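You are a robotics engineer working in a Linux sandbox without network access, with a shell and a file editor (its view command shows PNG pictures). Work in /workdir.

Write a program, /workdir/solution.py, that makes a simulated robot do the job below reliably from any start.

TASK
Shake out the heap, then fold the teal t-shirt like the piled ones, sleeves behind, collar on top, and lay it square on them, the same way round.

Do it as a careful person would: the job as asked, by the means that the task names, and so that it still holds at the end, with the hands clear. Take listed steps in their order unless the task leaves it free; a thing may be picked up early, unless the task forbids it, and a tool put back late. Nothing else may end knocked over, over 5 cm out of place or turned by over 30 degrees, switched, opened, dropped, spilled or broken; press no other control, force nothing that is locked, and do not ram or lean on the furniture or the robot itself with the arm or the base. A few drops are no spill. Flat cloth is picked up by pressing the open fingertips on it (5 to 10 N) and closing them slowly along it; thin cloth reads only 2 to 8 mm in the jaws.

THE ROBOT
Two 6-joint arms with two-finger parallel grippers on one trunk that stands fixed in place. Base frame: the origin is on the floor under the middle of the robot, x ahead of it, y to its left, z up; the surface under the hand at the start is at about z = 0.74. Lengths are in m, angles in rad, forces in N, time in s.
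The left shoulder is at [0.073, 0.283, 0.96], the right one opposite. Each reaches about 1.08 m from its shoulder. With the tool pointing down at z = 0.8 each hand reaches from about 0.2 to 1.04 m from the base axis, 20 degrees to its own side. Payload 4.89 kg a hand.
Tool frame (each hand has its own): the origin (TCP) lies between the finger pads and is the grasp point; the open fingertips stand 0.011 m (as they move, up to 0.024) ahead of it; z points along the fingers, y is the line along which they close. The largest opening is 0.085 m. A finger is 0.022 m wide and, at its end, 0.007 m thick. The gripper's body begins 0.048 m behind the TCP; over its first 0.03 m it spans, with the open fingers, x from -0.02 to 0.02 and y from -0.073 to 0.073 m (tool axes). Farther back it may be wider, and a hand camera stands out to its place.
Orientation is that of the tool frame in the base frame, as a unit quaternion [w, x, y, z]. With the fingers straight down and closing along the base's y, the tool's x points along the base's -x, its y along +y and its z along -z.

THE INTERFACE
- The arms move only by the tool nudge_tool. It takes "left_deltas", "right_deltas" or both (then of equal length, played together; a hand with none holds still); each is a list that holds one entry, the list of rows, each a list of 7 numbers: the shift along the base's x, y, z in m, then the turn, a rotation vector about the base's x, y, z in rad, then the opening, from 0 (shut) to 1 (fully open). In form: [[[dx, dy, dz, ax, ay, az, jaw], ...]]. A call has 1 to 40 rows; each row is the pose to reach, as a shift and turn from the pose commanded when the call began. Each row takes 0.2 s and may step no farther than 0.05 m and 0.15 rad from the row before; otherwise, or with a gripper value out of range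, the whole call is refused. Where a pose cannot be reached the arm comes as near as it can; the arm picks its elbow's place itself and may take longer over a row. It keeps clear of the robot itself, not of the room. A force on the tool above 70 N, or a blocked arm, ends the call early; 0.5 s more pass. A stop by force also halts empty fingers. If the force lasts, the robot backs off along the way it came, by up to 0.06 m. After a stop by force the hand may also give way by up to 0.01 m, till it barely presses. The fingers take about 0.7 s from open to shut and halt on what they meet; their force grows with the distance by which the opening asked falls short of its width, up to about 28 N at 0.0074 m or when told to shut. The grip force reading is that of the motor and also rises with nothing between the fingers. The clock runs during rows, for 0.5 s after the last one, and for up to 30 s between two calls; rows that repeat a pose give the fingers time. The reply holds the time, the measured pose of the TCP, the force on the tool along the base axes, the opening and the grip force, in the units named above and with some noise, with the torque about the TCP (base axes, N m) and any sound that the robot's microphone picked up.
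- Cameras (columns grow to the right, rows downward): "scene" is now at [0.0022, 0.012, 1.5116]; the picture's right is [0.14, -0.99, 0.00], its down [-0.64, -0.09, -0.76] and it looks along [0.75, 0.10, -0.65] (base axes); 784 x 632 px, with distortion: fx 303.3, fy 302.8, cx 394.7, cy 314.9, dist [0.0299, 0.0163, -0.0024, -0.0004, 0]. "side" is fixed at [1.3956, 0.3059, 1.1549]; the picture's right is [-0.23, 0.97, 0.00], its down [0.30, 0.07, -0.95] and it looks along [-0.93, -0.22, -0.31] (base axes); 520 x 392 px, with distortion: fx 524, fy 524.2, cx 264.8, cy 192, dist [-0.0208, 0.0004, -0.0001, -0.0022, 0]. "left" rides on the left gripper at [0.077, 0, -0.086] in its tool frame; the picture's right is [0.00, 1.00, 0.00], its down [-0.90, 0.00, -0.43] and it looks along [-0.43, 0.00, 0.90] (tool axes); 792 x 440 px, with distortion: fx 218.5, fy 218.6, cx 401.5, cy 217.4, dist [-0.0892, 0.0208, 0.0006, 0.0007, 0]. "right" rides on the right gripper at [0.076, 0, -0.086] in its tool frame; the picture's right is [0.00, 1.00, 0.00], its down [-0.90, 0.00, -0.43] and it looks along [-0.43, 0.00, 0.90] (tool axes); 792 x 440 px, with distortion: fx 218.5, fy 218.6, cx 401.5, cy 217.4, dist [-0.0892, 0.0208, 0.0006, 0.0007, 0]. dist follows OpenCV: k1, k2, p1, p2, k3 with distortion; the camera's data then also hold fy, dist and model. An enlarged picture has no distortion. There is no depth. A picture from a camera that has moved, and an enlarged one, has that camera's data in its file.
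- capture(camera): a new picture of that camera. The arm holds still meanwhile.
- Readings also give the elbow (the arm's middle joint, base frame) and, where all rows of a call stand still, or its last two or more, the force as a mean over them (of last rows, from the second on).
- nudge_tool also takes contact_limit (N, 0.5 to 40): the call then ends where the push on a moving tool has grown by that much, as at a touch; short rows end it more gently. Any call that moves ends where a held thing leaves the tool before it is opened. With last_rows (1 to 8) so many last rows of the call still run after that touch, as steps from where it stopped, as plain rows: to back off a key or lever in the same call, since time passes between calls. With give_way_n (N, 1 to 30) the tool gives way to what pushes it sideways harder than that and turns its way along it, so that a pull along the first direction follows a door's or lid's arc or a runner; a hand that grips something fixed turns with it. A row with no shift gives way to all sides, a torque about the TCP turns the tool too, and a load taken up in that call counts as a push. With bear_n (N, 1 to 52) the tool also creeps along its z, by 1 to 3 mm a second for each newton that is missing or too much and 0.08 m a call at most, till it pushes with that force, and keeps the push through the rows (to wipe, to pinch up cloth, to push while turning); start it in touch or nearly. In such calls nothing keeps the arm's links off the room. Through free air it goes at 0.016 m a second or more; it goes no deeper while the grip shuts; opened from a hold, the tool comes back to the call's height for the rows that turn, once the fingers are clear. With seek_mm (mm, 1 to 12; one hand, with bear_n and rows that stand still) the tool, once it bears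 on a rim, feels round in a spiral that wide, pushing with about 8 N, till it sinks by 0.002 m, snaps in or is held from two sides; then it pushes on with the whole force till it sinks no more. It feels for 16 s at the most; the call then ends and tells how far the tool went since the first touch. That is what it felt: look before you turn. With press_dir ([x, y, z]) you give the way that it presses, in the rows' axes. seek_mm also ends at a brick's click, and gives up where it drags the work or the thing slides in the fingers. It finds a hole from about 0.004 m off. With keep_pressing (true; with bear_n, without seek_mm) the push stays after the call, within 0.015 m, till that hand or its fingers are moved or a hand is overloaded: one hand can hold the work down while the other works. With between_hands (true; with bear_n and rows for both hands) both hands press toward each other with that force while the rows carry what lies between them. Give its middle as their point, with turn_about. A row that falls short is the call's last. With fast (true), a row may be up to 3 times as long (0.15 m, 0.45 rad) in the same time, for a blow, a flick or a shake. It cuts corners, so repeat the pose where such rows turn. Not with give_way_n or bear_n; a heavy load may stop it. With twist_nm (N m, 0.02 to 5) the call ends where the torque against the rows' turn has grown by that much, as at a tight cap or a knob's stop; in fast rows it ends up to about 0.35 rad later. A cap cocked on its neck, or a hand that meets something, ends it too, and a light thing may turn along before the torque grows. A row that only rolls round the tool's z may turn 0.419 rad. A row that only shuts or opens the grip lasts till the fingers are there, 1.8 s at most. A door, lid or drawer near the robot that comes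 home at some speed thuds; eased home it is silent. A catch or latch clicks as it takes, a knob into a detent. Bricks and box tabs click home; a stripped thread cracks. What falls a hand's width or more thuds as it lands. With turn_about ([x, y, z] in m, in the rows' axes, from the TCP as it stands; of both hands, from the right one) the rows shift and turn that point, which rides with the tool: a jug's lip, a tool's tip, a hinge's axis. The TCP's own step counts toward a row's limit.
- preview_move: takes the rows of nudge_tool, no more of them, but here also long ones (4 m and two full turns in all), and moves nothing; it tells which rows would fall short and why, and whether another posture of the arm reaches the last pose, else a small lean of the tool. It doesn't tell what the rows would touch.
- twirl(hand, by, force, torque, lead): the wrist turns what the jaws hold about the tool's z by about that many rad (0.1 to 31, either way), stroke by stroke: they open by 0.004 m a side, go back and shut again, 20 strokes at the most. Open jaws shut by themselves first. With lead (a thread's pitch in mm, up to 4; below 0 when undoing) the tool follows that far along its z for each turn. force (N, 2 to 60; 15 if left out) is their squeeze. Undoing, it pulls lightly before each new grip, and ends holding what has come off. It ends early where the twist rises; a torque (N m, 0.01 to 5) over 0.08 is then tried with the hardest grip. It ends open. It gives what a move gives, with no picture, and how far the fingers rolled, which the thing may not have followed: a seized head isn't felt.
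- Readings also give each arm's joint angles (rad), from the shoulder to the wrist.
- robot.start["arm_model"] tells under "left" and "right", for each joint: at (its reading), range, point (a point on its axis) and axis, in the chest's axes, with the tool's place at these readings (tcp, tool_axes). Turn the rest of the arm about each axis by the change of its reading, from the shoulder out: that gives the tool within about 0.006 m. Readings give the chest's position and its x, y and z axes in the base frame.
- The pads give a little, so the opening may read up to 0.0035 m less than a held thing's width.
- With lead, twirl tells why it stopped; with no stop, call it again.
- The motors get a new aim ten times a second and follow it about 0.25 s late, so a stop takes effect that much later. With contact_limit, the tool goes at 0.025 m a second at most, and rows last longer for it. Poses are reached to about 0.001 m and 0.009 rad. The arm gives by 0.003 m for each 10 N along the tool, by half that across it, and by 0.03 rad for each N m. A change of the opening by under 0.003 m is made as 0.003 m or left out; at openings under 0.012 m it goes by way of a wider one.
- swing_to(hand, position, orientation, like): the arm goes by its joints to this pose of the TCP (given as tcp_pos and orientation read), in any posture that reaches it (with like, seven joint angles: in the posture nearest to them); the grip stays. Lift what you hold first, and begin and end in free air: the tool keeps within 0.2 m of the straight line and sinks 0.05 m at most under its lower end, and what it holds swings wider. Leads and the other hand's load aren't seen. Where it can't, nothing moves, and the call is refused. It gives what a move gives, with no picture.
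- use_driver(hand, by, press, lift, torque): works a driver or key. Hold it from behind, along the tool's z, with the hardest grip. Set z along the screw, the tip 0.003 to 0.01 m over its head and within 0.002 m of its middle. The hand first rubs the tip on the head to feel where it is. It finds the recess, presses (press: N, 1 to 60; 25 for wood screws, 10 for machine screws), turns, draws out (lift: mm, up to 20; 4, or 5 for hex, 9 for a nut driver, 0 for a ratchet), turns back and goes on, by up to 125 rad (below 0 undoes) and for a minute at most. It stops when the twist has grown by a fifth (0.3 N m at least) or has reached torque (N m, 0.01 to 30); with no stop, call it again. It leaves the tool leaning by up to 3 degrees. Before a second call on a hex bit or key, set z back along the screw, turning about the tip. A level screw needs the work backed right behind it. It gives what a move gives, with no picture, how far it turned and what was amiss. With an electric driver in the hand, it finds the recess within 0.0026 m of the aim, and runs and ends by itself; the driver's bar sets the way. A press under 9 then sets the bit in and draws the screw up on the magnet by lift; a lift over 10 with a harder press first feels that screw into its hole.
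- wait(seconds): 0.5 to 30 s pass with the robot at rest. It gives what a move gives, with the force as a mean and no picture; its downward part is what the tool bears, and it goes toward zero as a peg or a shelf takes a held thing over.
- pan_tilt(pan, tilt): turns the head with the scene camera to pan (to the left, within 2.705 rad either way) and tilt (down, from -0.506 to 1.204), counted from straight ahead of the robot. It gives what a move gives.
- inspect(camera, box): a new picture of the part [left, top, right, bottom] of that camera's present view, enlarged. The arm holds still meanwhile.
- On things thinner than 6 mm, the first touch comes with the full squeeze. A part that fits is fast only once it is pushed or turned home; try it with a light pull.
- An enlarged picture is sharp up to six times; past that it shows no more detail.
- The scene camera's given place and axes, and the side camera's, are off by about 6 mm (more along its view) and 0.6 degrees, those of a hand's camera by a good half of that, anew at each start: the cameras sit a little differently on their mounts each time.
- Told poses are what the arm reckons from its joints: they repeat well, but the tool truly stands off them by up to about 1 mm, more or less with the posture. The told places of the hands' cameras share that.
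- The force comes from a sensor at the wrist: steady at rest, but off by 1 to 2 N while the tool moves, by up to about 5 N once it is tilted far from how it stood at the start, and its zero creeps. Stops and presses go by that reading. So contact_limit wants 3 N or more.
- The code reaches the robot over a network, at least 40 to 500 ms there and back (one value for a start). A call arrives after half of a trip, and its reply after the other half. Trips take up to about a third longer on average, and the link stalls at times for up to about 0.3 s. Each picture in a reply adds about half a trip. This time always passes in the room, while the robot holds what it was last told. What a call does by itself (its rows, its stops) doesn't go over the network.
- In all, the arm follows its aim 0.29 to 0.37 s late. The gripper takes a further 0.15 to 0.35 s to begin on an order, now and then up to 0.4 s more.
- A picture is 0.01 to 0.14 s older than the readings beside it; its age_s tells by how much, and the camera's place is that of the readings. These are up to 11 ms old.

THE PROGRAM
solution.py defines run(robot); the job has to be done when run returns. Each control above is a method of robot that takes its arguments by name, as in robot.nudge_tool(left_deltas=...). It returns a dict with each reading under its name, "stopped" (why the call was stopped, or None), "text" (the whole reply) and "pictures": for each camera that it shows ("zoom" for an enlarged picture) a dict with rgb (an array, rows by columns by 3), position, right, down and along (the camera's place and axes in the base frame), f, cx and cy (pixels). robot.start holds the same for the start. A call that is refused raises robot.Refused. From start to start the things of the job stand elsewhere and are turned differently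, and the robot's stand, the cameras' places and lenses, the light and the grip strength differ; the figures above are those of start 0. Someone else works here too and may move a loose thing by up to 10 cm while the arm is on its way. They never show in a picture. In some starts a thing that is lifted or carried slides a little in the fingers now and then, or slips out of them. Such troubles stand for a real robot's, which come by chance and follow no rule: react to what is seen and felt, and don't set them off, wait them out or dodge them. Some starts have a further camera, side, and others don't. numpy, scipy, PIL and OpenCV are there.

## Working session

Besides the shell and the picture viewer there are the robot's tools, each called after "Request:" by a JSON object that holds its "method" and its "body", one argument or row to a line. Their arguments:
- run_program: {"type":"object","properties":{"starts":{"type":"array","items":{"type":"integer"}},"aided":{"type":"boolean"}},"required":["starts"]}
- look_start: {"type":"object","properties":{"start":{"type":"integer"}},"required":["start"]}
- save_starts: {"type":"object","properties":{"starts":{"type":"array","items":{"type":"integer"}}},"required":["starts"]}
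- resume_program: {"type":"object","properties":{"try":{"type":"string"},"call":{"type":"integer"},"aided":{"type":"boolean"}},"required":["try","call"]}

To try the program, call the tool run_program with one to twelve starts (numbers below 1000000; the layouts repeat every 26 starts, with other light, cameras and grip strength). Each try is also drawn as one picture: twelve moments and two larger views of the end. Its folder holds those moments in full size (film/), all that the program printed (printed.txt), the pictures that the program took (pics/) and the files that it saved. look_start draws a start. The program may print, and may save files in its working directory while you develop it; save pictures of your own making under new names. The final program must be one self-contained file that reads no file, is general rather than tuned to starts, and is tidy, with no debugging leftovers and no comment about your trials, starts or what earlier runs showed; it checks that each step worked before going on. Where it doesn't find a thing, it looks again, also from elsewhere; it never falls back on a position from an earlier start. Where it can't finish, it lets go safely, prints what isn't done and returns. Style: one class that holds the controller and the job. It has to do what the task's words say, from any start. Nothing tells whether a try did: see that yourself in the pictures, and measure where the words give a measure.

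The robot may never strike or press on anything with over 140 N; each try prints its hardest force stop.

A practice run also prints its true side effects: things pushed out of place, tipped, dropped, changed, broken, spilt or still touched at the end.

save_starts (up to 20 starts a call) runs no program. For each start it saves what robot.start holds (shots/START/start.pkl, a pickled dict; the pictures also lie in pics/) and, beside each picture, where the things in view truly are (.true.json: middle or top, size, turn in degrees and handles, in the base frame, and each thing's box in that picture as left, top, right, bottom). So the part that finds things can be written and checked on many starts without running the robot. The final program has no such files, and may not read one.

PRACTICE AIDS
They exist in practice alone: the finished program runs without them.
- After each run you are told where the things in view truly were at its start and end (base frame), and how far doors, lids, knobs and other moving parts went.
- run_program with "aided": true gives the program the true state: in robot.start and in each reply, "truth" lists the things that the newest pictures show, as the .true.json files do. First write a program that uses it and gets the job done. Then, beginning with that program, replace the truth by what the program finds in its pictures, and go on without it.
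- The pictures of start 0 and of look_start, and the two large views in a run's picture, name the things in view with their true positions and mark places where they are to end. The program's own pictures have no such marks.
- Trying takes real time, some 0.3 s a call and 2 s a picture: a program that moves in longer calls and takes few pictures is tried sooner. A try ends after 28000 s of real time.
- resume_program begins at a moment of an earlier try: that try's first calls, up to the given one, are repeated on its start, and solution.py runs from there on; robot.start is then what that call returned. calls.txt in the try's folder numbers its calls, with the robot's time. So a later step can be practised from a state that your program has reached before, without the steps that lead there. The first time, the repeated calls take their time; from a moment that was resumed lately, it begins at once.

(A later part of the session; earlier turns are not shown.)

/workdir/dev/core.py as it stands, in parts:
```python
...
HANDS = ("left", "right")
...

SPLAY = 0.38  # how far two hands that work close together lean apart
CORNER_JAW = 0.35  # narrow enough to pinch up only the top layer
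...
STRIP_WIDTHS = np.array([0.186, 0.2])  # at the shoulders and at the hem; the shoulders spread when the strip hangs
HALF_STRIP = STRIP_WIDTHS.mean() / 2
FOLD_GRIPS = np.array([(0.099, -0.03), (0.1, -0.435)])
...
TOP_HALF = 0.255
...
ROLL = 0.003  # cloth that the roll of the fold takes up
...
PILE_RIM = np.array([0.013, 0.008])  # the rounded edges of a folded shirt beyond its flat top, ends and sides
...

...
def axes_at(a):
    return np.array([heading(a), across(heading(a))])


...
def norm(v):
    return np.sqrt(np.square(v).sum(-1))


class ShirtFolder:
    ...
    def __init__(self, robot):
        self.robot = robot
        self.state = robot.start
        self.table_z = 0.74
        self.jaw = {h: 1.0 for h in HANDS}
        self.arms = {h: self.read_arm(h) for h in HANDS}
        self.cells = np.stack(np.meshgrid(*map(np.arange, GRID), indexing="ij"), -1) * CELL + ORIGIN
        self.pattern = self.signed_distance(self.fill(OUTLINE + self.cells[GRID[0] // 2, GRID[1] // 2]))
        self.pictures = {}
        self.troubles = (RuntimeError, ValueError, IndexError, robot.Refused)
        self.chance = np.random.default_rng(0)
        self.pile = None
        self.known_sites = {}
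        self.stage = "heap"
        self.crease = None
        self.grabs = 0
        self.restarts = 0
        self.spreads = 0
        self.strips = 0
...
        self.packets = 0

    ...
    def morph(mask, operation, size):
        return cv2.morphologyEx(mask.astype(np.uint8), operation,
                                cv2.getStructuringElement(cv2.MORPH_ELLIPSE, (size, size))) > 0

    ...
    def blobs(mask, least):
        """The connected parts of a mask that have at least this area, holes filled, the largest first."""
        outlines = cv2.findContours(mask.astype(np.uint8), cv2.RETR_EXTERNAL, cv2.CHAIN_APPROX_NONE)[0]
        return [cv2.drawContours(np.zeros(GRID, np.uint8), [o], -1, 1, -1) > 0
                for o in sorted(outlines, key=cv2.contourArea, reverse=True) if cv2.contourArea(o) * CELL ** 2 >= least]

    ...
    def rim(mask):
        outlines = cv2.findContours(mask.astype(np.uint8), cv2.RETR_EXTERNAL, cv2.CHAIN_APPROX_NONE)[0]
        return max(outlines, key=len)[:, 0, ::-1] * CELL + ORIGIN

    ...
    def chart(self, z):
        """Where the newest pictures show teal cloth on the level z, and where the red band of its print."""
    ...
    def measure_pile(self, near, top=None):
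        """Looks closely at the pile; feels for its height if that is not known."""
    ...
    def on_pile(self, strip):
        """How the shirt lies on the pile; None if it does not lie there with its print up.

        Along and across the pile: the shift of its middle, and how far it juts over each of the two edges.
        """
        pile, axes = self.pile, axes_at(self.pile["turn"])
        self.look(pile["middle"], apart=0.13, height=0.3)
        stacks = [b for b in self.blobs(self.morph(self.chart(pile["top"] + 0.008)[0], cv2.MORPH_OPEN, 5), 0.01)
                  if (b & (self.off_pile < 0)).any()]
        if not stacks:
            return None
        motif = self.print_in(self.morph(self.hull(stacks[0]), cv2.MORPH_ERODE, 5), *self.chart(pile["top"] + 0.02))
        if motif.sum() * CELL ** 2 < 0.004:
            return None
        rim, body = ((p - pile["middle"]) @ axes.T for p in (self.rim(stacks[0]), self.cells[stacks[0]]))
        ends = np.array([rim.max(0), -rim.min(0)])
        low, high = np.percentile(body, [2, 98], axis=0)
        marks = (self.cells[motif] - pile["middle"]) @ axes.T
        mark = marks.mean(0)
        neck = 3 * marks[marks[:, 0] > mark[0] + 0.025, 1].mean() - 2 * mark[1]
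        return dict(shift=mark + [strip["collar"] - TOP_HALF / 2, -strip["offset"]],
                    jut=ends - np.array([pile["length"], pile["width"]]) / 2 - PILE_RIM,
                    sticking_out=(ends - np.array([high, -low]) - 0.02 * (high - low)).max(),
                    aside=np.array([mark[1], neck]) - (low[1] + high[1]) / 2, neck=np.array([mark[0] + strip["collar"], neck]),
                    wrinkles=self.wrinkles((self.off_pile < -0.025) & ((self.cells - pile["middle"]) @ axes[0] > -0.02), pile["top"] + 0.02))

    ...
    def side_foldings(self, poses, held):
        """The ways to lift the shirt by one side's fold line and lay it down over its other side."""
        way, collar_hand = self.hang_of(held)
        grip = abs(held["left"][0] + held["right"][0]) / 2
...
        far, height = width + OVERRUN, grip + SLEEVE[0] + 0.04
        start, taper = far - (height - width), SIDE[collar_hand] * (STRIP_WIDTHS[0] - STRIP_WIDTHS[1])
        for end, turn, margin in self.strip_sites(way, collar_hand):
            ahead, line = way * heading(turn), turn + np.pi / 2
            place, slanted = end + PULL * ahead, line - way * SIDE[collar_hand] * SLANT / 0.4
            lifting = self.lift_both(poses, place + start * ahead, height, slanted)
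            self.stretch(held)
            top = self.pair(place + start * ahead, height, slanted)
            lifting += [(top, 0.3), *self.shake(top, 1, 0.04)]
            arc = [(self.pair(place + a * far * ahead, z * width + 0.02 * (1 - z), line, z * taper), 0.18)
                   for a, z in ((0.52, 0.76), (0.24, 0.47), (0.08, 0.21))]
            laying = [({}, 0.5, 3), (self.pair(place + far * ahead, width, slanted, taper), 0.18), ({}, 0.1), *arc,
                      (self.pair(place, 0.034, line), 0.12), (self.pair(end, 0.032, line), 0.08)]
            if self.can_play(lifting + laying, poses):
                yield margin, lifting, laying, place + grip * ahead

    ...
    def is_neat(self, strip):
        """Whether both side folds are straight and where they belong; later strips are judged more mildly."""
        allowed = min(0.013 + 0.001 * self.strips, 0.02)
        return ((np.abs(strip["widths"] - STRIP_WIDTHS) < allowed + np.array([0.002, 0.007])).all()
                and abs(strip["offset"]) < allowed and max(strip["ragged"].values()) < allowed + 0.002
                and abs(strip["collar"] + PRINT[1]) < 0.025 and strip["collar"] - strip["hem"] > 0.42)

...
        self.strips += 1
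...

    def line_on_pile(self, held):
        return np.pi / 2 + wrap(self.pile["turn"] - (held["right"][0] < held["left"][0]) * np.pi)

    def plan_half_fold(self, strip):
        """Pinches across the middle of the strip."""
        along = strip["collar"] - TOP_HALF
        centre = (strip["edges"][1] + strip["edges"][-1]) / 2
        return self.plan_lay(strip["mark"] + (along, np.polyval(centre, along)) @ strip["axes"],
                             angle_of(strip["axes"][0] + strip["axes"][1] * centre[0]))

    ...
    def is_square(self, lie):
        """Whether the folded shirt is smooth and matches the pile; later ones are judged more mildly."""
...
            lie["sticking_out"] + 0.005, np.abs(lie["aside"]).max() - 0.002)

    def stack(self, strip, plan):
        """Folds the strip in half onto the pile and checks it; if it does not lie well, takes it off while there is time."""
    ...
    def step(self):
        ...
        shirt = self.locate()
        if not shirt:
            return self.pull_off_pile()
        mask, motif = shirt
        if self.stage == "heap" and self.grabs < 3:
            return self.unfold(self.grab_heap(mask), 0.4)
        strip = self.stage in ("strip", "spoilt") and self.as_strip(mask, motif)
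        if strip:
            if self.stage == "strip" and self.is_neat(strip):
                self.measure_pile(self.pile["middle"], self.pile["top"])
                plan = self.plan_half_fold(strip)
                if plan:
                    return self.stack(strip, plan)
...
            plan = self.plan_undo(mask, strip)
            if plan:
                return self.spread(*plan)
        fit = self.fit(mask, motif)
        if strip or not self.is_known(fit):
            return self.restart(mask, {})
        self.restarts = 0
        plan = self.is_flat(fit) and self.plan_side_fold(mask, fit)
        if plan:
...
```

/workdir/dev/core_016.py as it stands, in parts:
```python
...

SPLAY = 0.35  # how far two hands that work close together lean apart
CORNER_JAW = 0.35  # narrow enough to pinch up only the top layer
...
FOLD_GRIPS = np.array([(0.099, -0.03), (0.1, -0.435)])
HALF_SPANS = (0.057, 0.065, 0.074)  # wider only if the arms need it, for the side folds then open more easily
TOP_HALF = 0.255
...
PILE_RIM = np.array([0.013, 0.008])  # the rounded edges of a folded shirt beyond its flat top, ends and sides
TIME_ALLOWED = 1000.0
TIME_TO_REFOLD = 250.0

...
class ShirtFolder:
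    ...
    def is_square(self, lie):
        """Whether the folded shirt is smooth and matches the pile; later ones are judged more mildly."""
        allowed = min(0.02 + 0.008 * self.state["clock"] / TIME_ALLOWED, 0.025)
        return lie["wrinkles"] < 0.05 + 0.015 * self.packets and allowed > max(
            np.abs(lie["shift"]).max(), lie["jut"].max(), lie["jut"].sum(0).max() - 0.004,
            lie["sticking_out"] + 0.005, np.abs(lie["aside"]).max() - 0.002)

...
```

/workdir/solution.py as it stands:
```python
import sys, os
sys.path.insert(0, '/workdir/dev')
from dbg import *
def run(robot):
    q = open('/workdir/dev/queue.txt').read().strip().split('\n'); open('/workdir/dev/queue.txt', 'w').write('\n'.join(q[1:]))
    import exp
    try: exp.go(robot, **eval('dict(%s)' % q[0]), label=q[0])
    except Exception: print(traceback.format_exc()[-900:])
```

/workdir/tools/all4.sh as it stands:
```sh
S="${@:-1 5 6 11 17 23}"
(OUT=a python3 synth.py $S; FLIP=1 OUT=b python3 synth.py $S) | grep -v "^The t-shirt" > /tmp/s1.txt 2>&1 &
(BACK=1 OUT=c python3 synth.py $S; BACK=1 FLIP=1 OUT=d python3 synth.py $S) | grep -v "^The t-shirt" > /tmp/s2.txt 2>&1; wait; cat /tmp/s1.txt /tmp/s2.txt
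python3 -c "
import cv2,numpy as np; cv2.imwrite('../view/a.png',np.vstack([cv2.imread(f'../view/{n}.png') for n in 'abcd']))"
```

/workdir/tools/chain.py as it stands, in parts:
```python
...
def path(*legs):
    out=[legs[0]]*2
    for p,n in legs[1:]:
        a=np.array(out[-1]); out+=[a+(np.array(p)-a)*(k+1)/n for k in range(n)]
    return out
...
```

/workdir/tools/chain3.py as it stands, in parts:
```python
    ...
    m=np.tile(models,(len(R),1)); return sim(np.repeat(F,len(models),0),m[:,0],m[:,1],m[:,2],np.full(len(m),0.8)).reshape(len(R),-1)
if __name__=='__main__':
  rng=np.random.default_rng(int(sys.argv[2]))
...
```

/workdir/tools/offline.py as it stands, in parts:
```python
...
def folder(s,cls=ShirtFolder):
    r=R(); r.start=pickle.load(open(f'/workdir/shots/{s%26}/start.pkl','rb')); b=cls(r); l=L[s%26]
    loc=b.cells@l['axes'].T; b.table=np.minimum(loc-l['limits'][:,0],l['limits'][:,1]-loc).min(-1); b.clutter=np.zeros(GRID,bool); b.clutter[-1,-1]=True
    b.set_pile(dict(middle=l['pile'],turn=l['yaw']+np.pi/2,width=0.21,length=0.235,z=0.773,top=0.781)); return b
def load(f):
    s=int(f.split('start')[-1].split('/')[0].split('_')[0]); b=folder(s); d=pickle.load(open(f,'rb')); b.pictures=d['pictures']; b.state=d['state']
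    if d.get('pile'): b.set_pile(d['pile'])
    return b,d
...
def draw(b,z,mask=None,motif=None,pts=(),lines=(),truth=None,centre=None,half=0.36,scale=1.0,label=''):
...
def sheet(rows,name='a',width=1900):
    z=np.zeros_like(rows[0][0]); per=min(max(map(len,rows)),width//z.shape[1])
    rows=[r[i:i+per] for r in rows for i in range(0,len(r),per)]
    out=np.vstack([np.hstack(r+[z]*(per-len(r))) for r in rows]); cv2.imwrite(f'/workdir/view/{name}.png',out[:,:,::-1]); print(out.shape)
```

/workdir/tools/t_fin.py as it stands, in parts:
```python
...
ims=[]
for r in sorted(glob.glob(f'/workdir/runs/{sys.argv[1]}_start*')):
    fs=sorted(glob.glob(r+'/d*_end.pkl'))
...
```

View /workdir/view/a.png

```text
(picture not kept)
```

```bash
cd /workdir/dev; python3 - <<'E'
s=open('core.py').read()
def rep(a,b):
    global s
    assert s.count(a)==1,(s.count(a),a)
    s=s.replace(a,b)
rep("SPLAY = 0.35 ","SPLAY = 0.38 ")
rep("HALF_SPANS = (0.057, 0.065, 0.074)  # wider only if the arms need it, for the side folds then open more easily",
    "HALF_SPANS = (0.052, 0.058, 0.065, 0.074)  # wider only if the arms need it, for the shoulders then spread more")
rep("TIME_ALLOWED = 1000.0\nTIME_TO_REFOLD = 250.0","TIME_ALLOWED = 1400.0\nTIME_TO_REFOLD = 350.0")
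rep("        self.strips = 0\n","        self.strips = 0\n        self.too_wide = 0.0\n")
rep("width = grip + HALF_STRIP - ROLL\n","width = grip + HALF_STRIP - ROLL - self.too_wide\n")
rep('''            if self.stage == "strip" and self.is_neat(strip):
                self.measure_pile(self.pile["middle"], self.pile["top"])
                plan = self.plan_half_fold(strip)
                if plan:
                    return self.stack(strip, plan)
            self.strips += self.stage == "strip"
''','''            if self.stage == "strip" and self.is_neat(strip):
                self.measure_pile(self.pile["middle"], self.pile["top"])
                plan = self.plan_half_fold(strip)
                if plan:
                    return self.stack(strip, plan)
            if self.stage == "strip":
                self.learn_from(strip)
''')
rep('''    def line_on_pile(self, held):''','''    def learn_from(self, strip):
        """Corrects the next side fold by a share of what this one missed its width by."""
        self.strips += 1
        miss = np.clip((strip["widths"] - STRIP_WIDTHS).mean(), -0.02, 0.02)
        self.too_wide = np.clip(self.too_wide + 0.35 * miss, -0.008, 0.014)

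    def line_on_pile(self, held):''')
rep('''        allowed = min(0.02 + 0.008 * self.state["clock"] / TIME_ALLOWED, 0.025)
        return lie["wrinkles"] < 0.05 + 0.015 * self.packets and allowed > max(
            np.abs(lie["shift"]).max(), lie["jut"].max(), lie["jut"].sum(0).max() - 0.004,
''','''        allowed = min(0.02 + 0.01 * self.state["clock"] / TIME_ALLOWED, 0.025)
        return lie["wrinkles"] < 0.056 + 0.012 * self.packets and allowed > max(
            np.abs(lie["shift"]).max(), lie["jut"].max(), lie["jut"].sum(0).max() - 0.001,
''')
open('core.py','w').write(s)
E
cd ../tools; (python3 synth.py $(seq 0 12) > /tmp/a1.txt 2>&1 &  python3 synth.py $(seq 13 25) > /tmp/a2.txt 2>&1; wait); grep -v "^The t-shirt" /tmp/a1.txt /tmp/a2.txt -h | cut -c1-200; bash all4.sh 1 5 6 9 11 17 23 | cut -c1-220
```

```text
0 92 cpu3 diag sh(38,-70) FOLD(20,-60) lay0.113/0.080
1 94 cpu3 diag sh(38,-40) FOLD(50,-20) lay0.109/0.037
2 93 cpu3 diag sh(38,-30) FOLD(60,-30) lay0.112/0.027
3 92 cpu3 diag sh(38,-30) FOLD(60,-30) lay0.113/0.033
4 93 cpu4 diag sh(38,-60) FOLD(30,-60) lay0.113/0.080
5 110 cpu5 diag sh(38,-40) hemA(-40,10) FOLDA(-80,10) lay0.113/0.018
6 94 cpu3 diag sh(38,-50) FOLD(40,-20) lay0.108/0.037
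7 92 cpu4 diag sh(38,-30) FOLD(60,-30) lay0.113/0.031
8 93 cpu4 diag sh(38,-30) FOLD(60,-30) lay0.112/0.026
9 93 cpu8 diag sh(38,-20) FOLD(70,-30) lay0.112/0.019~
10 93 cpu4 diag sh(48,-50) FOLD(40,-60) lay0.113/0.080
11 94 cpu3 diag sh(36,-60) FOLD(30,-20) <<pinch reach -0.000 clear 0.010 L780>> <<pinch reach 0.008 clear 0.008 L787>> lay0.108/0.031
12 93 cpu3 diag sh(38,-30) FOLD(60,-30) lay0.113/0.030
(594, 1890, 3)
13 92 cpu4 diag sh(38,-30) FOLD(60,-30) lay0.113/0.033
14 93 cpu3 diag sh(38,-30) FOLD(60,-30) lay0.112/0.027
15 93 cpu3 diag sh(38,-30) FOLD(60,-30) lay0.113/0.030
16 93 cpu4 diag sh(38,-50) FOLD(40,-60) lay0.113/0.081
17 118 cpu3 diag RESTART diag sh(-38,-60) FOLD(30,-20) lay0.108/0.035
18 92 cpu3 diag sh(38,-30) FOLD(60,-30) lay0.113/0.031
19 93 cpu3 diag sh(38,-30) FOLD(60,-30) lay0.112/0.027
20 93 cpu3 diag sh(38,-30) FOLD(60,-30) lay0.113/0.031
21 92 cpu4 diag sh(38,-30) FOLD(60,-30) lay0.112/0.027
22 92 cpu4 diag sh(38,-30) FOLD(60,-30) lay0.112/0.027
Not done: the t-shirt does not lie folded on the pile (the time is up).
23 320 cpu32 diag sh(27,40) hemA(39,40) RESTART diag sh(-49,40) hemA(39,40) RESTART diag sh(27,40) hemA(39,40) RESTART diag sh(-49,40) hemA(39,40) RESTART diag sh(27,40) hemA(39,40) RESTART diag
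24 92 cpu4 diag sh(38,-30) FOLD(60,-30) lay0.113/0.032
25 94 cpu4 diag sh(38,-20) FOLD(70,-30) lay0.113/0.030
(594, 1890, 3)
1 94 cpu4 diag sh(38,-40) FOLD(50,-20) lay0.109/0.037
5 110 cpu5 diag sh(38,-40) hemA(-40,10) FOLDA(-80,10) lay0.113/0.018
6 94 cpu3 diag sh(38,-50) FOLD(40,-20) lay0.108/0.037
9 93 cpu9 diag sh(38,-20) FOLD(70,-30) lay0.112/0.019~
11 94 cpu3 diag sh(36,-60) FOLD(30,-20) <<pinch reach -0.000 clear 0.010 L780>> <<pinch reach 0.008 clear 0.008 L787>> lay0.108/0.031
17 118 cpu4 diag RESTART diag sh(-38,-60) FOLD(30,-20) lay0.108/0.035
Not done: the t-shirt does not lie folded on the pile (the time is up).
23 320 cpu32 diag sh(27,40) hemA(39,40) RESTART diag sh(-49,40) hemA(39,40) RESTART diag sh(27,40) hemA(39,40) RESTART diag sh(-49,40) hemA(39,40) RESTART diag sh(27,40) hemA(39,40) RESTART diag
(396, 1890, 3)
1 92 cpu4 diag sh(-38,-40) FOLD(50,-20) lay0.109/0.037
5 109 cpu6 diag sh(-38,-40) hemA(-40,10) FOLDA(-80,10) lay0.113/0.018
6 92 cpu3 diag sh(-38,-50) FOLD(40,-20) lay0.108/0.037
9 93 cpu8 diag sh(-38,-20) FOLD(70,-30) lay0.112/0.019~
11 93 cpu3 diag sh(-38,-60) FOLD(30,-20) <<pinch reach -0.000 clear 0.010 L780>> <<pinch reach 0.008 clear 0.008 L787>> lay0.108/0.031
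17 92 cpu3 diag sh(-38,-60) FOLD(30,-20) lay0.108/0.035
Not done: the t-shirt does not lie folded on the pile (the time is up).
23 322 cpu31 diag sh(-49,40) hemA(39,40) RESTART diag sh(27,40) hemA(39,40) RESTART diag sh(-49,40) hemA(39,40) RESTART diag sh(27,40) hemA(39,40) RESTART diag sh(-49,40) hemA(39,40) RESTART diag
(396, 1890, 3)
1 104 cpu4 diag down: sh(38,-40) hem(-39,-40) FOLD(50,30) lay0.113/0.020
5 107 cpu4 diag down: sh(38,-40) hem(-40,-60) FOLD(30,20) lay0.113/0.032
6 105 cpu4 diag down: sh(38,-40) hem(-39,-50) FOLD(40,30) lay0.113/0.025
9 108 cpu8 diag down: sh(38,0) hem(0,-80) FOLD(10,0) lay0.113/0.015~
11 119 cpu5 diag down: sh(36,-40) hem(-39,-40) shA(-39,-40) FOLD(50,30) lay0.113/0.016
17 132 cpu4 diag RESTART diag down: sh(-38,10) hem(10,30)~ FOLD(-60,-20) lay0.108/0.035
23 112 cpu3 diag down: sh(27,40) hem(39,60) FOLD(-30,-20) lay0.111/0.021~
(396, 1890, 3)
1 103 cpu4 diag down: sh(-38,-40) hem(-39,-40) FOLD(50,30) lay0.113/0.020
5 107 cpu4 diag down: sh(-38,-40) hem(-40,-60) FOLD(30,20) lay0.113/0.032
6 103 cpu3 diag down: sh(-38,-40) hem(-39,-50) FOLD(40,30) lay0.113/0.025
9 108 cpu8 diag down: sh(-38,0) hem(0,-80) FOLD(10,0) lay0.113/0.015~
11 117 cpu5 diag down: sh(-38,-40) hem(-39,-40) shA(-39,-40) FOLD(50,30) lay0.113/0.016
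17 106 cpu4 diag down: sh(-38,10) hem(10,30)~ FOLD(-60,-20) lay0.108/0.035
23 113 cpu4 diag down: sh(-49,40) hem(39,60) FOLD(-30,-20) lay0.111/0.021~
(396, 1890, 3)
```

```bash
cd /workdir; cp dev/core.py dev/core_022.py; cp dev/core.py solution.py; python3 - <<'E'
import ast,re
s=open('/workdir/solution.py').read(); t=ast.parse(s)
names=[n.name for n in ast.walk(t) if isinstance(n,ast.FunctionDef)]+[x.id for n in t.body if isinstance(n,ast.Assign) for x in n.targets]+[a.asname or a.name for n in t.body if isinstance(n,(ast.Import,ast.ImportFrom)) for a in n.names]
print('unused',[n for n in names if len(re.findall(r'\b'+re.escape(n)+r'\b',s))<2])
attrs=set(re.findall(r'self\.(\w+)',s)); print('attr once',[a for a in attrs if len(re.findall(r'\b'+a+r'\b',s))<2])
print([l for l in s.split('\n') if re.search(r'open\(|print\(|truth|trial|layout|debug',l)])
print(len(s.split('\n')),max(map(len,s.split('\n'))))
E
cd /tmp/mk && timeout 400 python3 /workdir/tools/mock.py 3 | tail -3
```

```text
unused ['__init__']
attr once []
['            plan = doubt < 2.0 and self.plan_open(pair, CORNER_JAW, 1.0, foldable=foldable)', '    def plan_open(self, grips, jaw, slack=0.0, level=0.0, foldable=False):', '            plan = self.plan_open(grips, 0.45, 0.6, 0.003)', '            plan = self.plan_open(grips, 0.4, 0.3, self.pile["top"] - self.table_z + 0.01)', '                    return print(outcome)', '        print(f"Not done: the t-shirt does not lie folded on the pile ({trouble if setbacks else \'the time is up\'}).")']
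1419 144
Not done: the t-shirt does not lie folded on the pile (the time is up).
```

Request:
{"method": "run_program", "body": {
  "starts": [10402,10437,10456,10487,10511,10540,10579,10595,10624,10640,10681,10711]
}}

```text
start 10402: the program ran to its end; ended at 123 s after 68 calls; force stops 0; side effects: none; picture: runs/022_start10402/film.png
truly, at the start (base frame, m): teal t-shirt middle [0.704, 0.087, 0.775], its own corners (two of the hem, then the upper outer ends) [[0.626, 0.107, 0.742], [0.708, 0.112, 0.741], [0.703, -0.013, 0.741], [0.658, 0.17, 0.743]], the middle of its top edge [0.786, 0.019, 0.742], 18% lying open; folded teal t-shirt middle [0.472, -0.213, 0.771], turned -97.0 degrees; folded teal t-shirt middle [0.482, -0.216, 0.75], turned -100.0 degrees
truly, at the end (base frame, m): teal t-shirt middle [0.468, -0.206, 0.794], its own corners (two of the hem, then the upper outer ends) [[0.567, -0.137, 0.786], [0.553, -0.27, 0.786], [0.528, -0.185, 0.791], [0.508, -0.235, 0.805]], the middle of its top edge [0.59, -0.23, 0.782], 30% lying open; folded teal t-shirt middle [0.472, -0.212, 0.771], turned -97.0 degrees; folded teal t-shirt middle [0.482, -0.216, 0.75], turned -100.0 degrees
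The t-shirt is shaken out, folded and lies on the pile.

start 10437: the program ran to its end; ended at 244 s after 95 calls; force stops 0; side effects: none; picture: runs/022_start10437/film.png
truly, at the start (base frame, m): teal t-shirt middle [0.862, 0.183, 0.775], its own corners (two of the hem, then the upper outer ends) [[0.809, 0.243, 0.742], [0.879, 0.202, 0.741], [0.806, 0.1, 0.741], [0.87, 0.278, 0.743]], the middle of its top edge [0.893, 0.081, 0.742], 18% lying open; folded teal t-shirt middle [0.56, 0.055, 0.771], turned -131.0 degrees; folded teal t-shirt middle [0.573, 0.052, 0.75], turned -133.0 degrees
truly, at the end (base frame, m): teal t-shirt middle [0.563, 0.063, 0.795], its own corners (two of the hem, then the upper outer ends) [[0.692, 0.044, 0.785], [0.604, -0.023, 0.788], [0.613, 0.038, 0.787], [0.562, 0.003, 0.808]], the middle of its top edge [0.662, -0.019, 0.775], 27% lying open; folded teal t-shirt middle [0.56, 0.055, 0.771], turned -131.0 degrees; folded teal t-shirt middle [0.573, 0.052, 0.75], turned -133.0 degrees
The t-shirt is shaken out, folded and lies on the pile.

start 10456: the program ran to its end; ended at 130 s after 68 calls; force stops 0; side effects: none; picture: runs/022_start10456/film.png
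truly, at the start (base frame, m): teal t-shirt middle [0.789, 0.15, 0.775], its own corners (two of the hem, then the upper outer ends) [[0.713, 0.174, 0.742], [0.795, 0.175, 0.741], [0.783, 0.05, 0.741], [0.748, 0.235, 0.743]], the middle of its top edge [0.868, 0.078, 0.742], 18% lying open; folded teal t-shirt middle [0.616, -0.156, 0.771], turned -91.0 degrees; folded teal t-shirt middle [0.625, -0.154, 0.75], turned -94.0 degrees
truly, at the end (base frame, m): teal t-shirt middle [0.615, -0.158, 0.792], its own corners (two of the hem, then the upper outer ends) [[0.724, -0.084, 0.792], [0.721, -0.224, 0.791], [0.674, -0.147, 0.786], [0.668, -0.178, 0.791]], the middle of its top edge [0.737, -0.16, 0.782], 30% lying open; folded teal t-shirt middle [0.616, -0.156, 0.771], turned -91.0 degrees; folded teal t-shirt middle [0.625, -0.154, 0.75], turned -94.0 degrees
The t-shirt is shaken out, folded and lies on the pile.

start 10487: the program ran to its end; ended at 147 s after 77 calls; force stops 0; side effects: none; picture: runs/022_start10487/film.png
truly, at the start (base frame, m): teal t-shirt middle [0.876, -0.231, 0.775], its own corners (two of the hem, then the upper outer ends) [[0.802, -0.201, 0.742], [0.883, -0.206, 0.741], [0.862, -0.33, 0.741], [0.842, -0.142, 0.743]], the middle of its top edge [0.948, -0.309, 0.742], 18% lying open; folded teal t-shirt middle [0.692, -0.493, 0.771], turned -102.0 degrees; folded teal t-shirt middle [0.702, -0.496, 0.75], turned -105.0 degrees
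truly, at the end (base frame, m): teal t-shirt middle [0.685, -0.493, 0.795], its own corners (two of the hem, then the upper outer ends) [[0.79, -0.481, 0.799], [0.764, -0.585, 0.788], [0.752, -0.5, 0.787], [0.755, -0.521, 0.79]], the middle of its top edge [0.807, -0.514, 0.782], 28% lying open; folded teal t-shirt middle [0.692, -0.493, 0.771], turned -102.0 degrees; folded teal t-shirt middle [0.702, -0.496, 0.75], turned -105.0 degrees
The t-shirt is shaken out, folded and lies on the pile.

start 10511: the program ran to its end; ended at 165 s after 75 calls; force stops 0; side effects: none; picture: runs/022_start10511/film.png
truly, at the start (base frame, m): teal t-shirt middle [0.669, 0.031, 0.775], its own corners (two of the hem, then the upper outer ends) [[0.589, 0.034, 0.742], [0.668, 0.056, 0.741], [0.689, -0.067, 0.741], [0.607, 0.103, 0.743]], the middle of its top edge [0.763, -0.019, 0.742], 18% lying open; folded teal t-shirt middle [0.545, -0.252, 0.771], turned -85.0 degrees; folded teal t-shirt middle [0.557, -0.244, 0.75], turned -87.0 degrees
truly, at the end (base frame, m): teal t-shirt middle [0.537, -0.247, 0.794], its own corners (two of the hem, then the upper outer ends) [[0.608, -0.146, 0.786], [0.63, -0.287, 0.785], [0.588, -0.215, 0.795], [0.611, -0.246, 0.802]], the middle of its top edge [0.668, -0.236, 0.778], 31% lying open; folded teal t-shirt middle [0.544, -0.252, 0.771], turned -85.0 degrees; folded teal t-shirt middle [0.557, -0.244, 0.75], turned -87.0 degrees
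The t-shirt is shaken out, folded and lies on the pile.

start 10540: the program ran to its end; ended at 118 s after 68 calls; force stops 0; side effects: none; picture: runs/022_start10540/film.png
truly, at the start (base frame, m): teal t-shirt middle [0.677, 0.145, 0.775], its own corners (two of the hem, then the upper outer ends) [[0.598, 0.158, 0.742], [0.679, 0.17, 0.741], [0.685, 0.045, 0.741], [0.625, 0.224, 0.743]], the middle of its top edge [0.764, 0.084, 0.742], 18% lying open; folded teal t-shirt middle [0.663, -0.155, 0.771], turned -95.0 degrees; folded teal t-shirt middle [0.673, -0.156, 0.75], turned -97.0 degrees
truly, at the end (base frame, m): teal t-shirt middle [0.655, -0.16, 0.794], its own corners (two of the hem, then the upper outer ends) [[0.763, -0.112, 0.795], [0.741, -0.227, 0.788], [0.732, -0.152, 0.794], [0.704, -0.2, 0.803]], the middle of its top edge [0.775, -0.168, 0.783], 29% lying open; folded teal t-shirt middle [0.663, -0.155, 0.771], turned -95.0 degrees; folded teal t-shirt middle [0.673, -0.156, 0.75], turned -97.0 degrees
The t-shirt is shaken out, folded and lies on the pile.

start 10579: the program ran to its end; ended at 359 s after 223 calls; force stops 1, the hardest at 70 N; side effects: class tee on the floor; picture: runs/022_start10579/film.png
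truly, at the start (base frame, m): teal t-shirt middle [0.72, -0.407, 0.775], its own corners (two of the hem, then the upper outer ends) [[0.753, -0.334, 0.742], [0.744, -0.416, 0.741], [0.621, -0.389, 0.741], [0.81, -0.377, 0.743]], the middle of its top edge [0.638, -0.476, 0.742], 18% lying open; folded teal t-shirt middle [0.425, -0.207, 0.771], turned -177.0 degrees; folded teal t-shirt middle [0.431, -0.217, 0.75], turned -180.0 degrees
truly, at the end (base frame, m): teal t-shirt middle [0.503, 0.634, 0.025], its own corners (two of the hem, then the upper outer ends) [[0.416, 0.642, 0.008], [0.459, 0.502, 0.002], [0.514, 0.576, 0.008], [0.534, 0.827, 0.007]], the middle of its top edge [0.54, 0.714, 0.01], 27% lying open; folded teal t-shirt middle [0.425, -0.207, 0.771], turned -177.0 degrees; folded teal t-shirt middle [0.431, -0.217, 0.75], turned -180.0 degrees
Not done: the t-shirt does not lie folded on the pile (the right hand holds no cloth).

start 10595: the program ran to its end; ended at 210 s after 95 calls; force stops 0; side effects: none; picture: runs/022_start10595/film.png
truly, at the start (base frame, m): teal t-shirt middle [0.698, 0.087, 0.775], its own corners (two of the hem, then the upper outer ends) [[0.619, 0.101, 0.742], [0.7, 0.113, 0.741], [0.706, -0.012, 0.741], [0.646, 0.166, 0.743]], the middle of its top edge [0.786, 0.027, 0.742], 18% lying open; folded teal t-shirt middle [0.511, -0.201, 0.771], turned -96.0 degrees; folded teal t-shirt middle [0.52, -0.203, 0.75], turned -98.0 degrees
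truly, at the end (base frame, m): teal t-shirt middle [0.504, -0.201, 0.795], its own corners (two of the hem, then the upper outer ends) [[0.61, -0.164, 0.79], [0.61, -0.263, 0.788], [0.576, -0.188, 0.799], [0.553, -0.245, 0.797]], the middle of its top edge [0.623, -0.22, 0.783], 28% lying open; folded teal t-shirt middle [0.511, -0.201, 0.771], turned -96.0 degrees; folded teal t-shirt middle [0.52, -0.203, 0.75], turned -98.0 degrees
The t-shirt is shaken out, folded and lies on the pile.

start 10624: the program ran to its end; ended at 972 s after 420 calls; force stops 0; side effects: none; picture: runs/022_start10624/film.png
truly, at the start (base frame, m): teal t-shirt middle [0.78, 0.07, 0.775], its own corners (two of the hem, then the upper outer ends) [[0.702, 0.054, 0.742], [0.773, 0.094, 0.741], [0.823, -0.02, 0.741], [0.703, 0.125, 0.743]], the middle of its top edge [0.883, 0.045, 0.742], 18% lying open; folded teal t-shirt middle [0.572, -0.2, 0.771], turned -84.0 degrees; folded teal t-shirt middle [0.584, -0.191, 0.75], turned -86.0 degrees
truly, at the end (base frame, m): teal t-shirt middle [0.564, -0.202, 0.793], its own corners (two of the hem, then the upper outer ends) [[0.646, -0.126, 0.787], [0.661, -0.261, 0.788], [0.63, -0.167, 0.787], [0.642, -0.216, 0.793]], the middle of its top edge [0.697, -0.199, 0.779], 31% lying open; folded teal t-shirt middle [0.57, -0.201, 0.771], turned -84.0 degrees; folded teal t-shirt middle [0.582, -0.191, 0.75], turned -86.0 degrees
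The t-shirt is shaken out, folded and lies on the pile.

start 10640: the program ran to its end; ended at 219 s after 104 calls; force stops 0; side effects: none; picture: runs/022_start10640/film.png
truly, at the start (base frame, m): teal t-shirt middle [0.858, 0.183, 0.775], its own corners (two of the hem, then the upper outer ends) [[0.806, 0.244, 0.742], [0.876, 0.201, 0.741], [0.8, 0.102, 0.741], [0.869, 0.277, 0.743]], the middle of its top edge [0.886, 0.08, 0.742], 18% lying open; folded teal t-shirt middle [0.53, 0.075, 0.771], turned -132.0 degrees; folded teal t-shirt middle [0.541, 0.073, 0.75], turned -135.0 degrees
truly, at the end (base frame, m): teal t-shirt middle [0.529, 0.082, 0.794], its own corners (two of the hem, then the upper outer ends) [[0.639, 0.044, 0.793], [0.575, -0.027, 0.789], [0.595, 0.049, 0.791], [0.543, 0.014, 0.805]], the middle of its top edge [0.615, 0.0, 0.783], 28% lying open; folded teal t-shirt middle [0.53, 0.075, 0.771], turned -132.0 degrees; folded teal t-shirt middle [0.541, 0.073, 0.75], turned -135.0 degrees
The t-shirt is shaken out, folded and lies on the pile.

start 10681: the program ran to its end; ended at 221 s after 119 calls; force stops 0; side effects: none; picture: runs/022_start10681/film.png
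truly, at the start (base frame, m): teal t-shirt middle [0.737, 0.041, 0.775], its own corners (two of the hem, then the upper outer ends) [[0.663, 0.072, 0.742], [0.745, 0.065, 0.741], [0.722, -0.058, 0.741], [0.704, 0.13, 0.743]], the middle of its top edge [0.808, -0.038, 0.742], 18% lying open; folded teal t-shirt middle [0.567, -0.266, 0.771], turned -82.0 degrees; folded teal t-shirt middle [0.579, -0.255, 0.75], turned -85.0 degrees
truly, at the end (base frame, m): teal t-shirt middle [0.555, -0.27, 0.793], its own corners (two of the hem, then the upper outer ends) [[0.633, -0.182, 0.786], [0.656, -0.331, 0.788], [0.592, -0.23, 0.787], [0.61, -0.287, 0.805]], the middle of its top edge [0.682, -0.265, 0.783], 30% lying open; folded teal t-shirt middle [0.567, -0.266, 0.771], turned -82.0 degrees; folded teal t-shirt middle [0.579, -0.255, 0.75], turned -85.0 degrees
The t-shirt is shaken out, folded and lies on the pile.

start 10711: the program ran to its end; ended at 340 s after 171 calls; force stops 0; side effects: none; picture: runs/022_start10711/film.png
truly, at the start (base frame, m): teal t-shirt middle [0.778, -0.118, 0.775], its own corners (two of the hem, then the upper outer ends) [[0.699, -0.128, 0.742], [0.773, -0.093, 0.741], [0.814, -0.212, 0.741], [0.705, -0.057, 0.743]], the middle of its top edge [0.879, -0.151, 0.742], 18% lying open; folded teal t-shirt middle [0.551, -0.393, 0.771], turned -88.0 degrees; folded teal t-shirt middle [0.559, -0.388, 0.75], turned -91.0 degrees
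truly, at the end (base frame, m): teal t-shirt middle [0.544, -0.394, 0.792], its own corners (two of the hem, then the upper outer ends) [[0.639, -0.316, 0.788], [0.64, -0.447, 0.788], [0.621, -0.368, 0.794], [0.605, -0.441, 0.791]], the middle of its top edge [0.673, -0.391, 0.777], 30% lying open; folded teal t-shirt middle [0.548, -0.393, 0.771], turned -88.0 degrees; folded teal t-shirt middle [0.557, -0.388, 0.75], turned -91.0 degrees
The t-shirt is shaken out, folded and lies on the pile.
```

```bash
cd /workdir/tools; cat > t_fin2.py <<'E'
from offline import *
import json
# t_fin2.py RUN : last hand-camera views of each try, in the axes of the true pile at the end
TRUE={10402:(.472,-.212,-97),10437:(.56,.055,-131),10456:(.616,-.156,-91),10487:(.692,-.493,-102),10511:(.544,-.252,-85),10540:(.663,-.155,-95),10579:(.425,-.207,-177),10595:(.511,-.201,-96),10624:(.57,-.201,-84),10640:(.53,.075,-132),10681:(.567,-.266,-82),10711:(.548,-.393,-88)}
exec(open('true_more.py').read()) if os.path.exists('true_more.py') else None
def pic(f):
    j=json.load(open(f[:-3]+'json')); p={k:(np.array(v) if isinstance(v,list) else v) for k,v in j.items()}; p['rgb']=cv2.imread(f)[:,:,::-1].copy(); p['hidden']=np.zeros(p['rgb'].shape[:2],np.uint8); return p
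if __name__=='__main__':
  ims=[]
  for r in sorted(glob.glob(f'/workdir/runs/{sys.argv[1]}_start*')):
    s=int(r.split('start')[1]); b=folder(s); x,y,a=TRUE[s]; c=np.array([x,y]); turn=np.radians(a+90); A=axes_at(turn)
    b.pictures={h:pic(sorted(glob.glob(r+f'/pics/*_{h}.png'))[-1]) for h in HANDS}
    m=b.blobs(b.morph(b.chart(0.787)[0],cv2.MORPH_OPEN,5)&(norm(b.cells-c)<0.25),0.01)[0]; rim=(b.rim(m)-c)@A.T; body=(b.cells[m]-c)@A.T
    e=np.array([rim.max(0),-rim.min(0)]); lo,hi=np.percentile(body,[2,98],axis=0); mm=lambda a:np.round(np.array(a)*1000).astype(int).tolist()
    print(s,'over edges (collar,left),(fold,right)',mm(e-[.122,.1075]),'size-pile',mm(e.sum(0)-[.244,.215]),'sticking',mm((e-np.array([hi,-lo])-0.02*(hi-lo)).max()))
    im=draw(b,0.79,lines=[c+np.array([[1,1],[1,-1],[-1,-1],[-1,1]])*[.122,.1075]@A],centre=c,half=0.18,scale=3.0)
    n=im.shape[0]; im=cv2.warpAffine(im,cv2.getRotationMatrix2D((n/2,n/2),-np.degrees(turn),1),(n,n)); cv2.putText(im,str(s),(3,n-5),0,.6,(255,255,0),2); ims.append(im)
  sheet([ims[i:i+4] for i in range(0,len(ims),4)])
E
cat ../runs/022_start10402/pics/$(ls ../runs/022_start10402/pics | grep left.json | tail -1) | head -c 700; echo; python3 t_fin2.py 022
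```

```text
{"position": [0.4649, -0.0495, 1.1254], "right": [0.5909, 0.8068, -0.0035], "down": [0.7283, -0.5315, 0.4323], "along": [0.3469, -0.258, -0.9017], "f": 218.5, "cx": 401.5, "cy": 217.4, "fy": 218.6, "dist": [-0.0892, 0.0208, 0.0006, 0.0007, 0], "model": "radial", "age_s": 0.047}
10402 over edges (collar,left),(fold,right) [[2, 6], [-2, 5]] size-pile [-1, 11] sticking 8
10437 over edges (collar,left),(fold,right) [[9, -2], [2, -7]] size-pile [11, -9] sticking 10
10456 over edges (collar,left),(fold,right) [[8, 0], [-6, 18]] size-pile [2, 18] sticking 13
10487 over edges (collar,left),(fold,right) [[1, 12], [2, 9]] size-pile [3, 21] sticking 8
10511 over edges (collar,left),(fold,right) [[2, 16], [1, -4]] size-pile [3, 12] sticking 12
10540 over edges (collar,left),(fold,right) [[0, 2], [6, 9]] size-pile [6, 12] sticking 8
10579 over edges (collar,left),(fold,right) [[-16, -13], [-33, -11]] size-pile [-48, -24] sticking 7
10595 over edges (collar,left),(fold,right) [[-3, 7], [3, -3]] size-pile [0, 4] sticking 8
10624 over edges (collar,left),(fold,right) [[1, 6], [8, 13]] size-pile [9, 19] sticking 10
10640 over edges (collar,left),(fold,right) [[0, 4], [5, -2]] size-pile [4, 3] sticking 8
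10681 over edges (collar,left),(fold,right) [[-9, 0], [12, 10]] size-pile [3, 10] sticking 8
10711 over edges (collar,left),(fold,right) [[3, 4], [6, 12]] size-pile [9, 16] sticking 10
(1296, 1728, 3)
```

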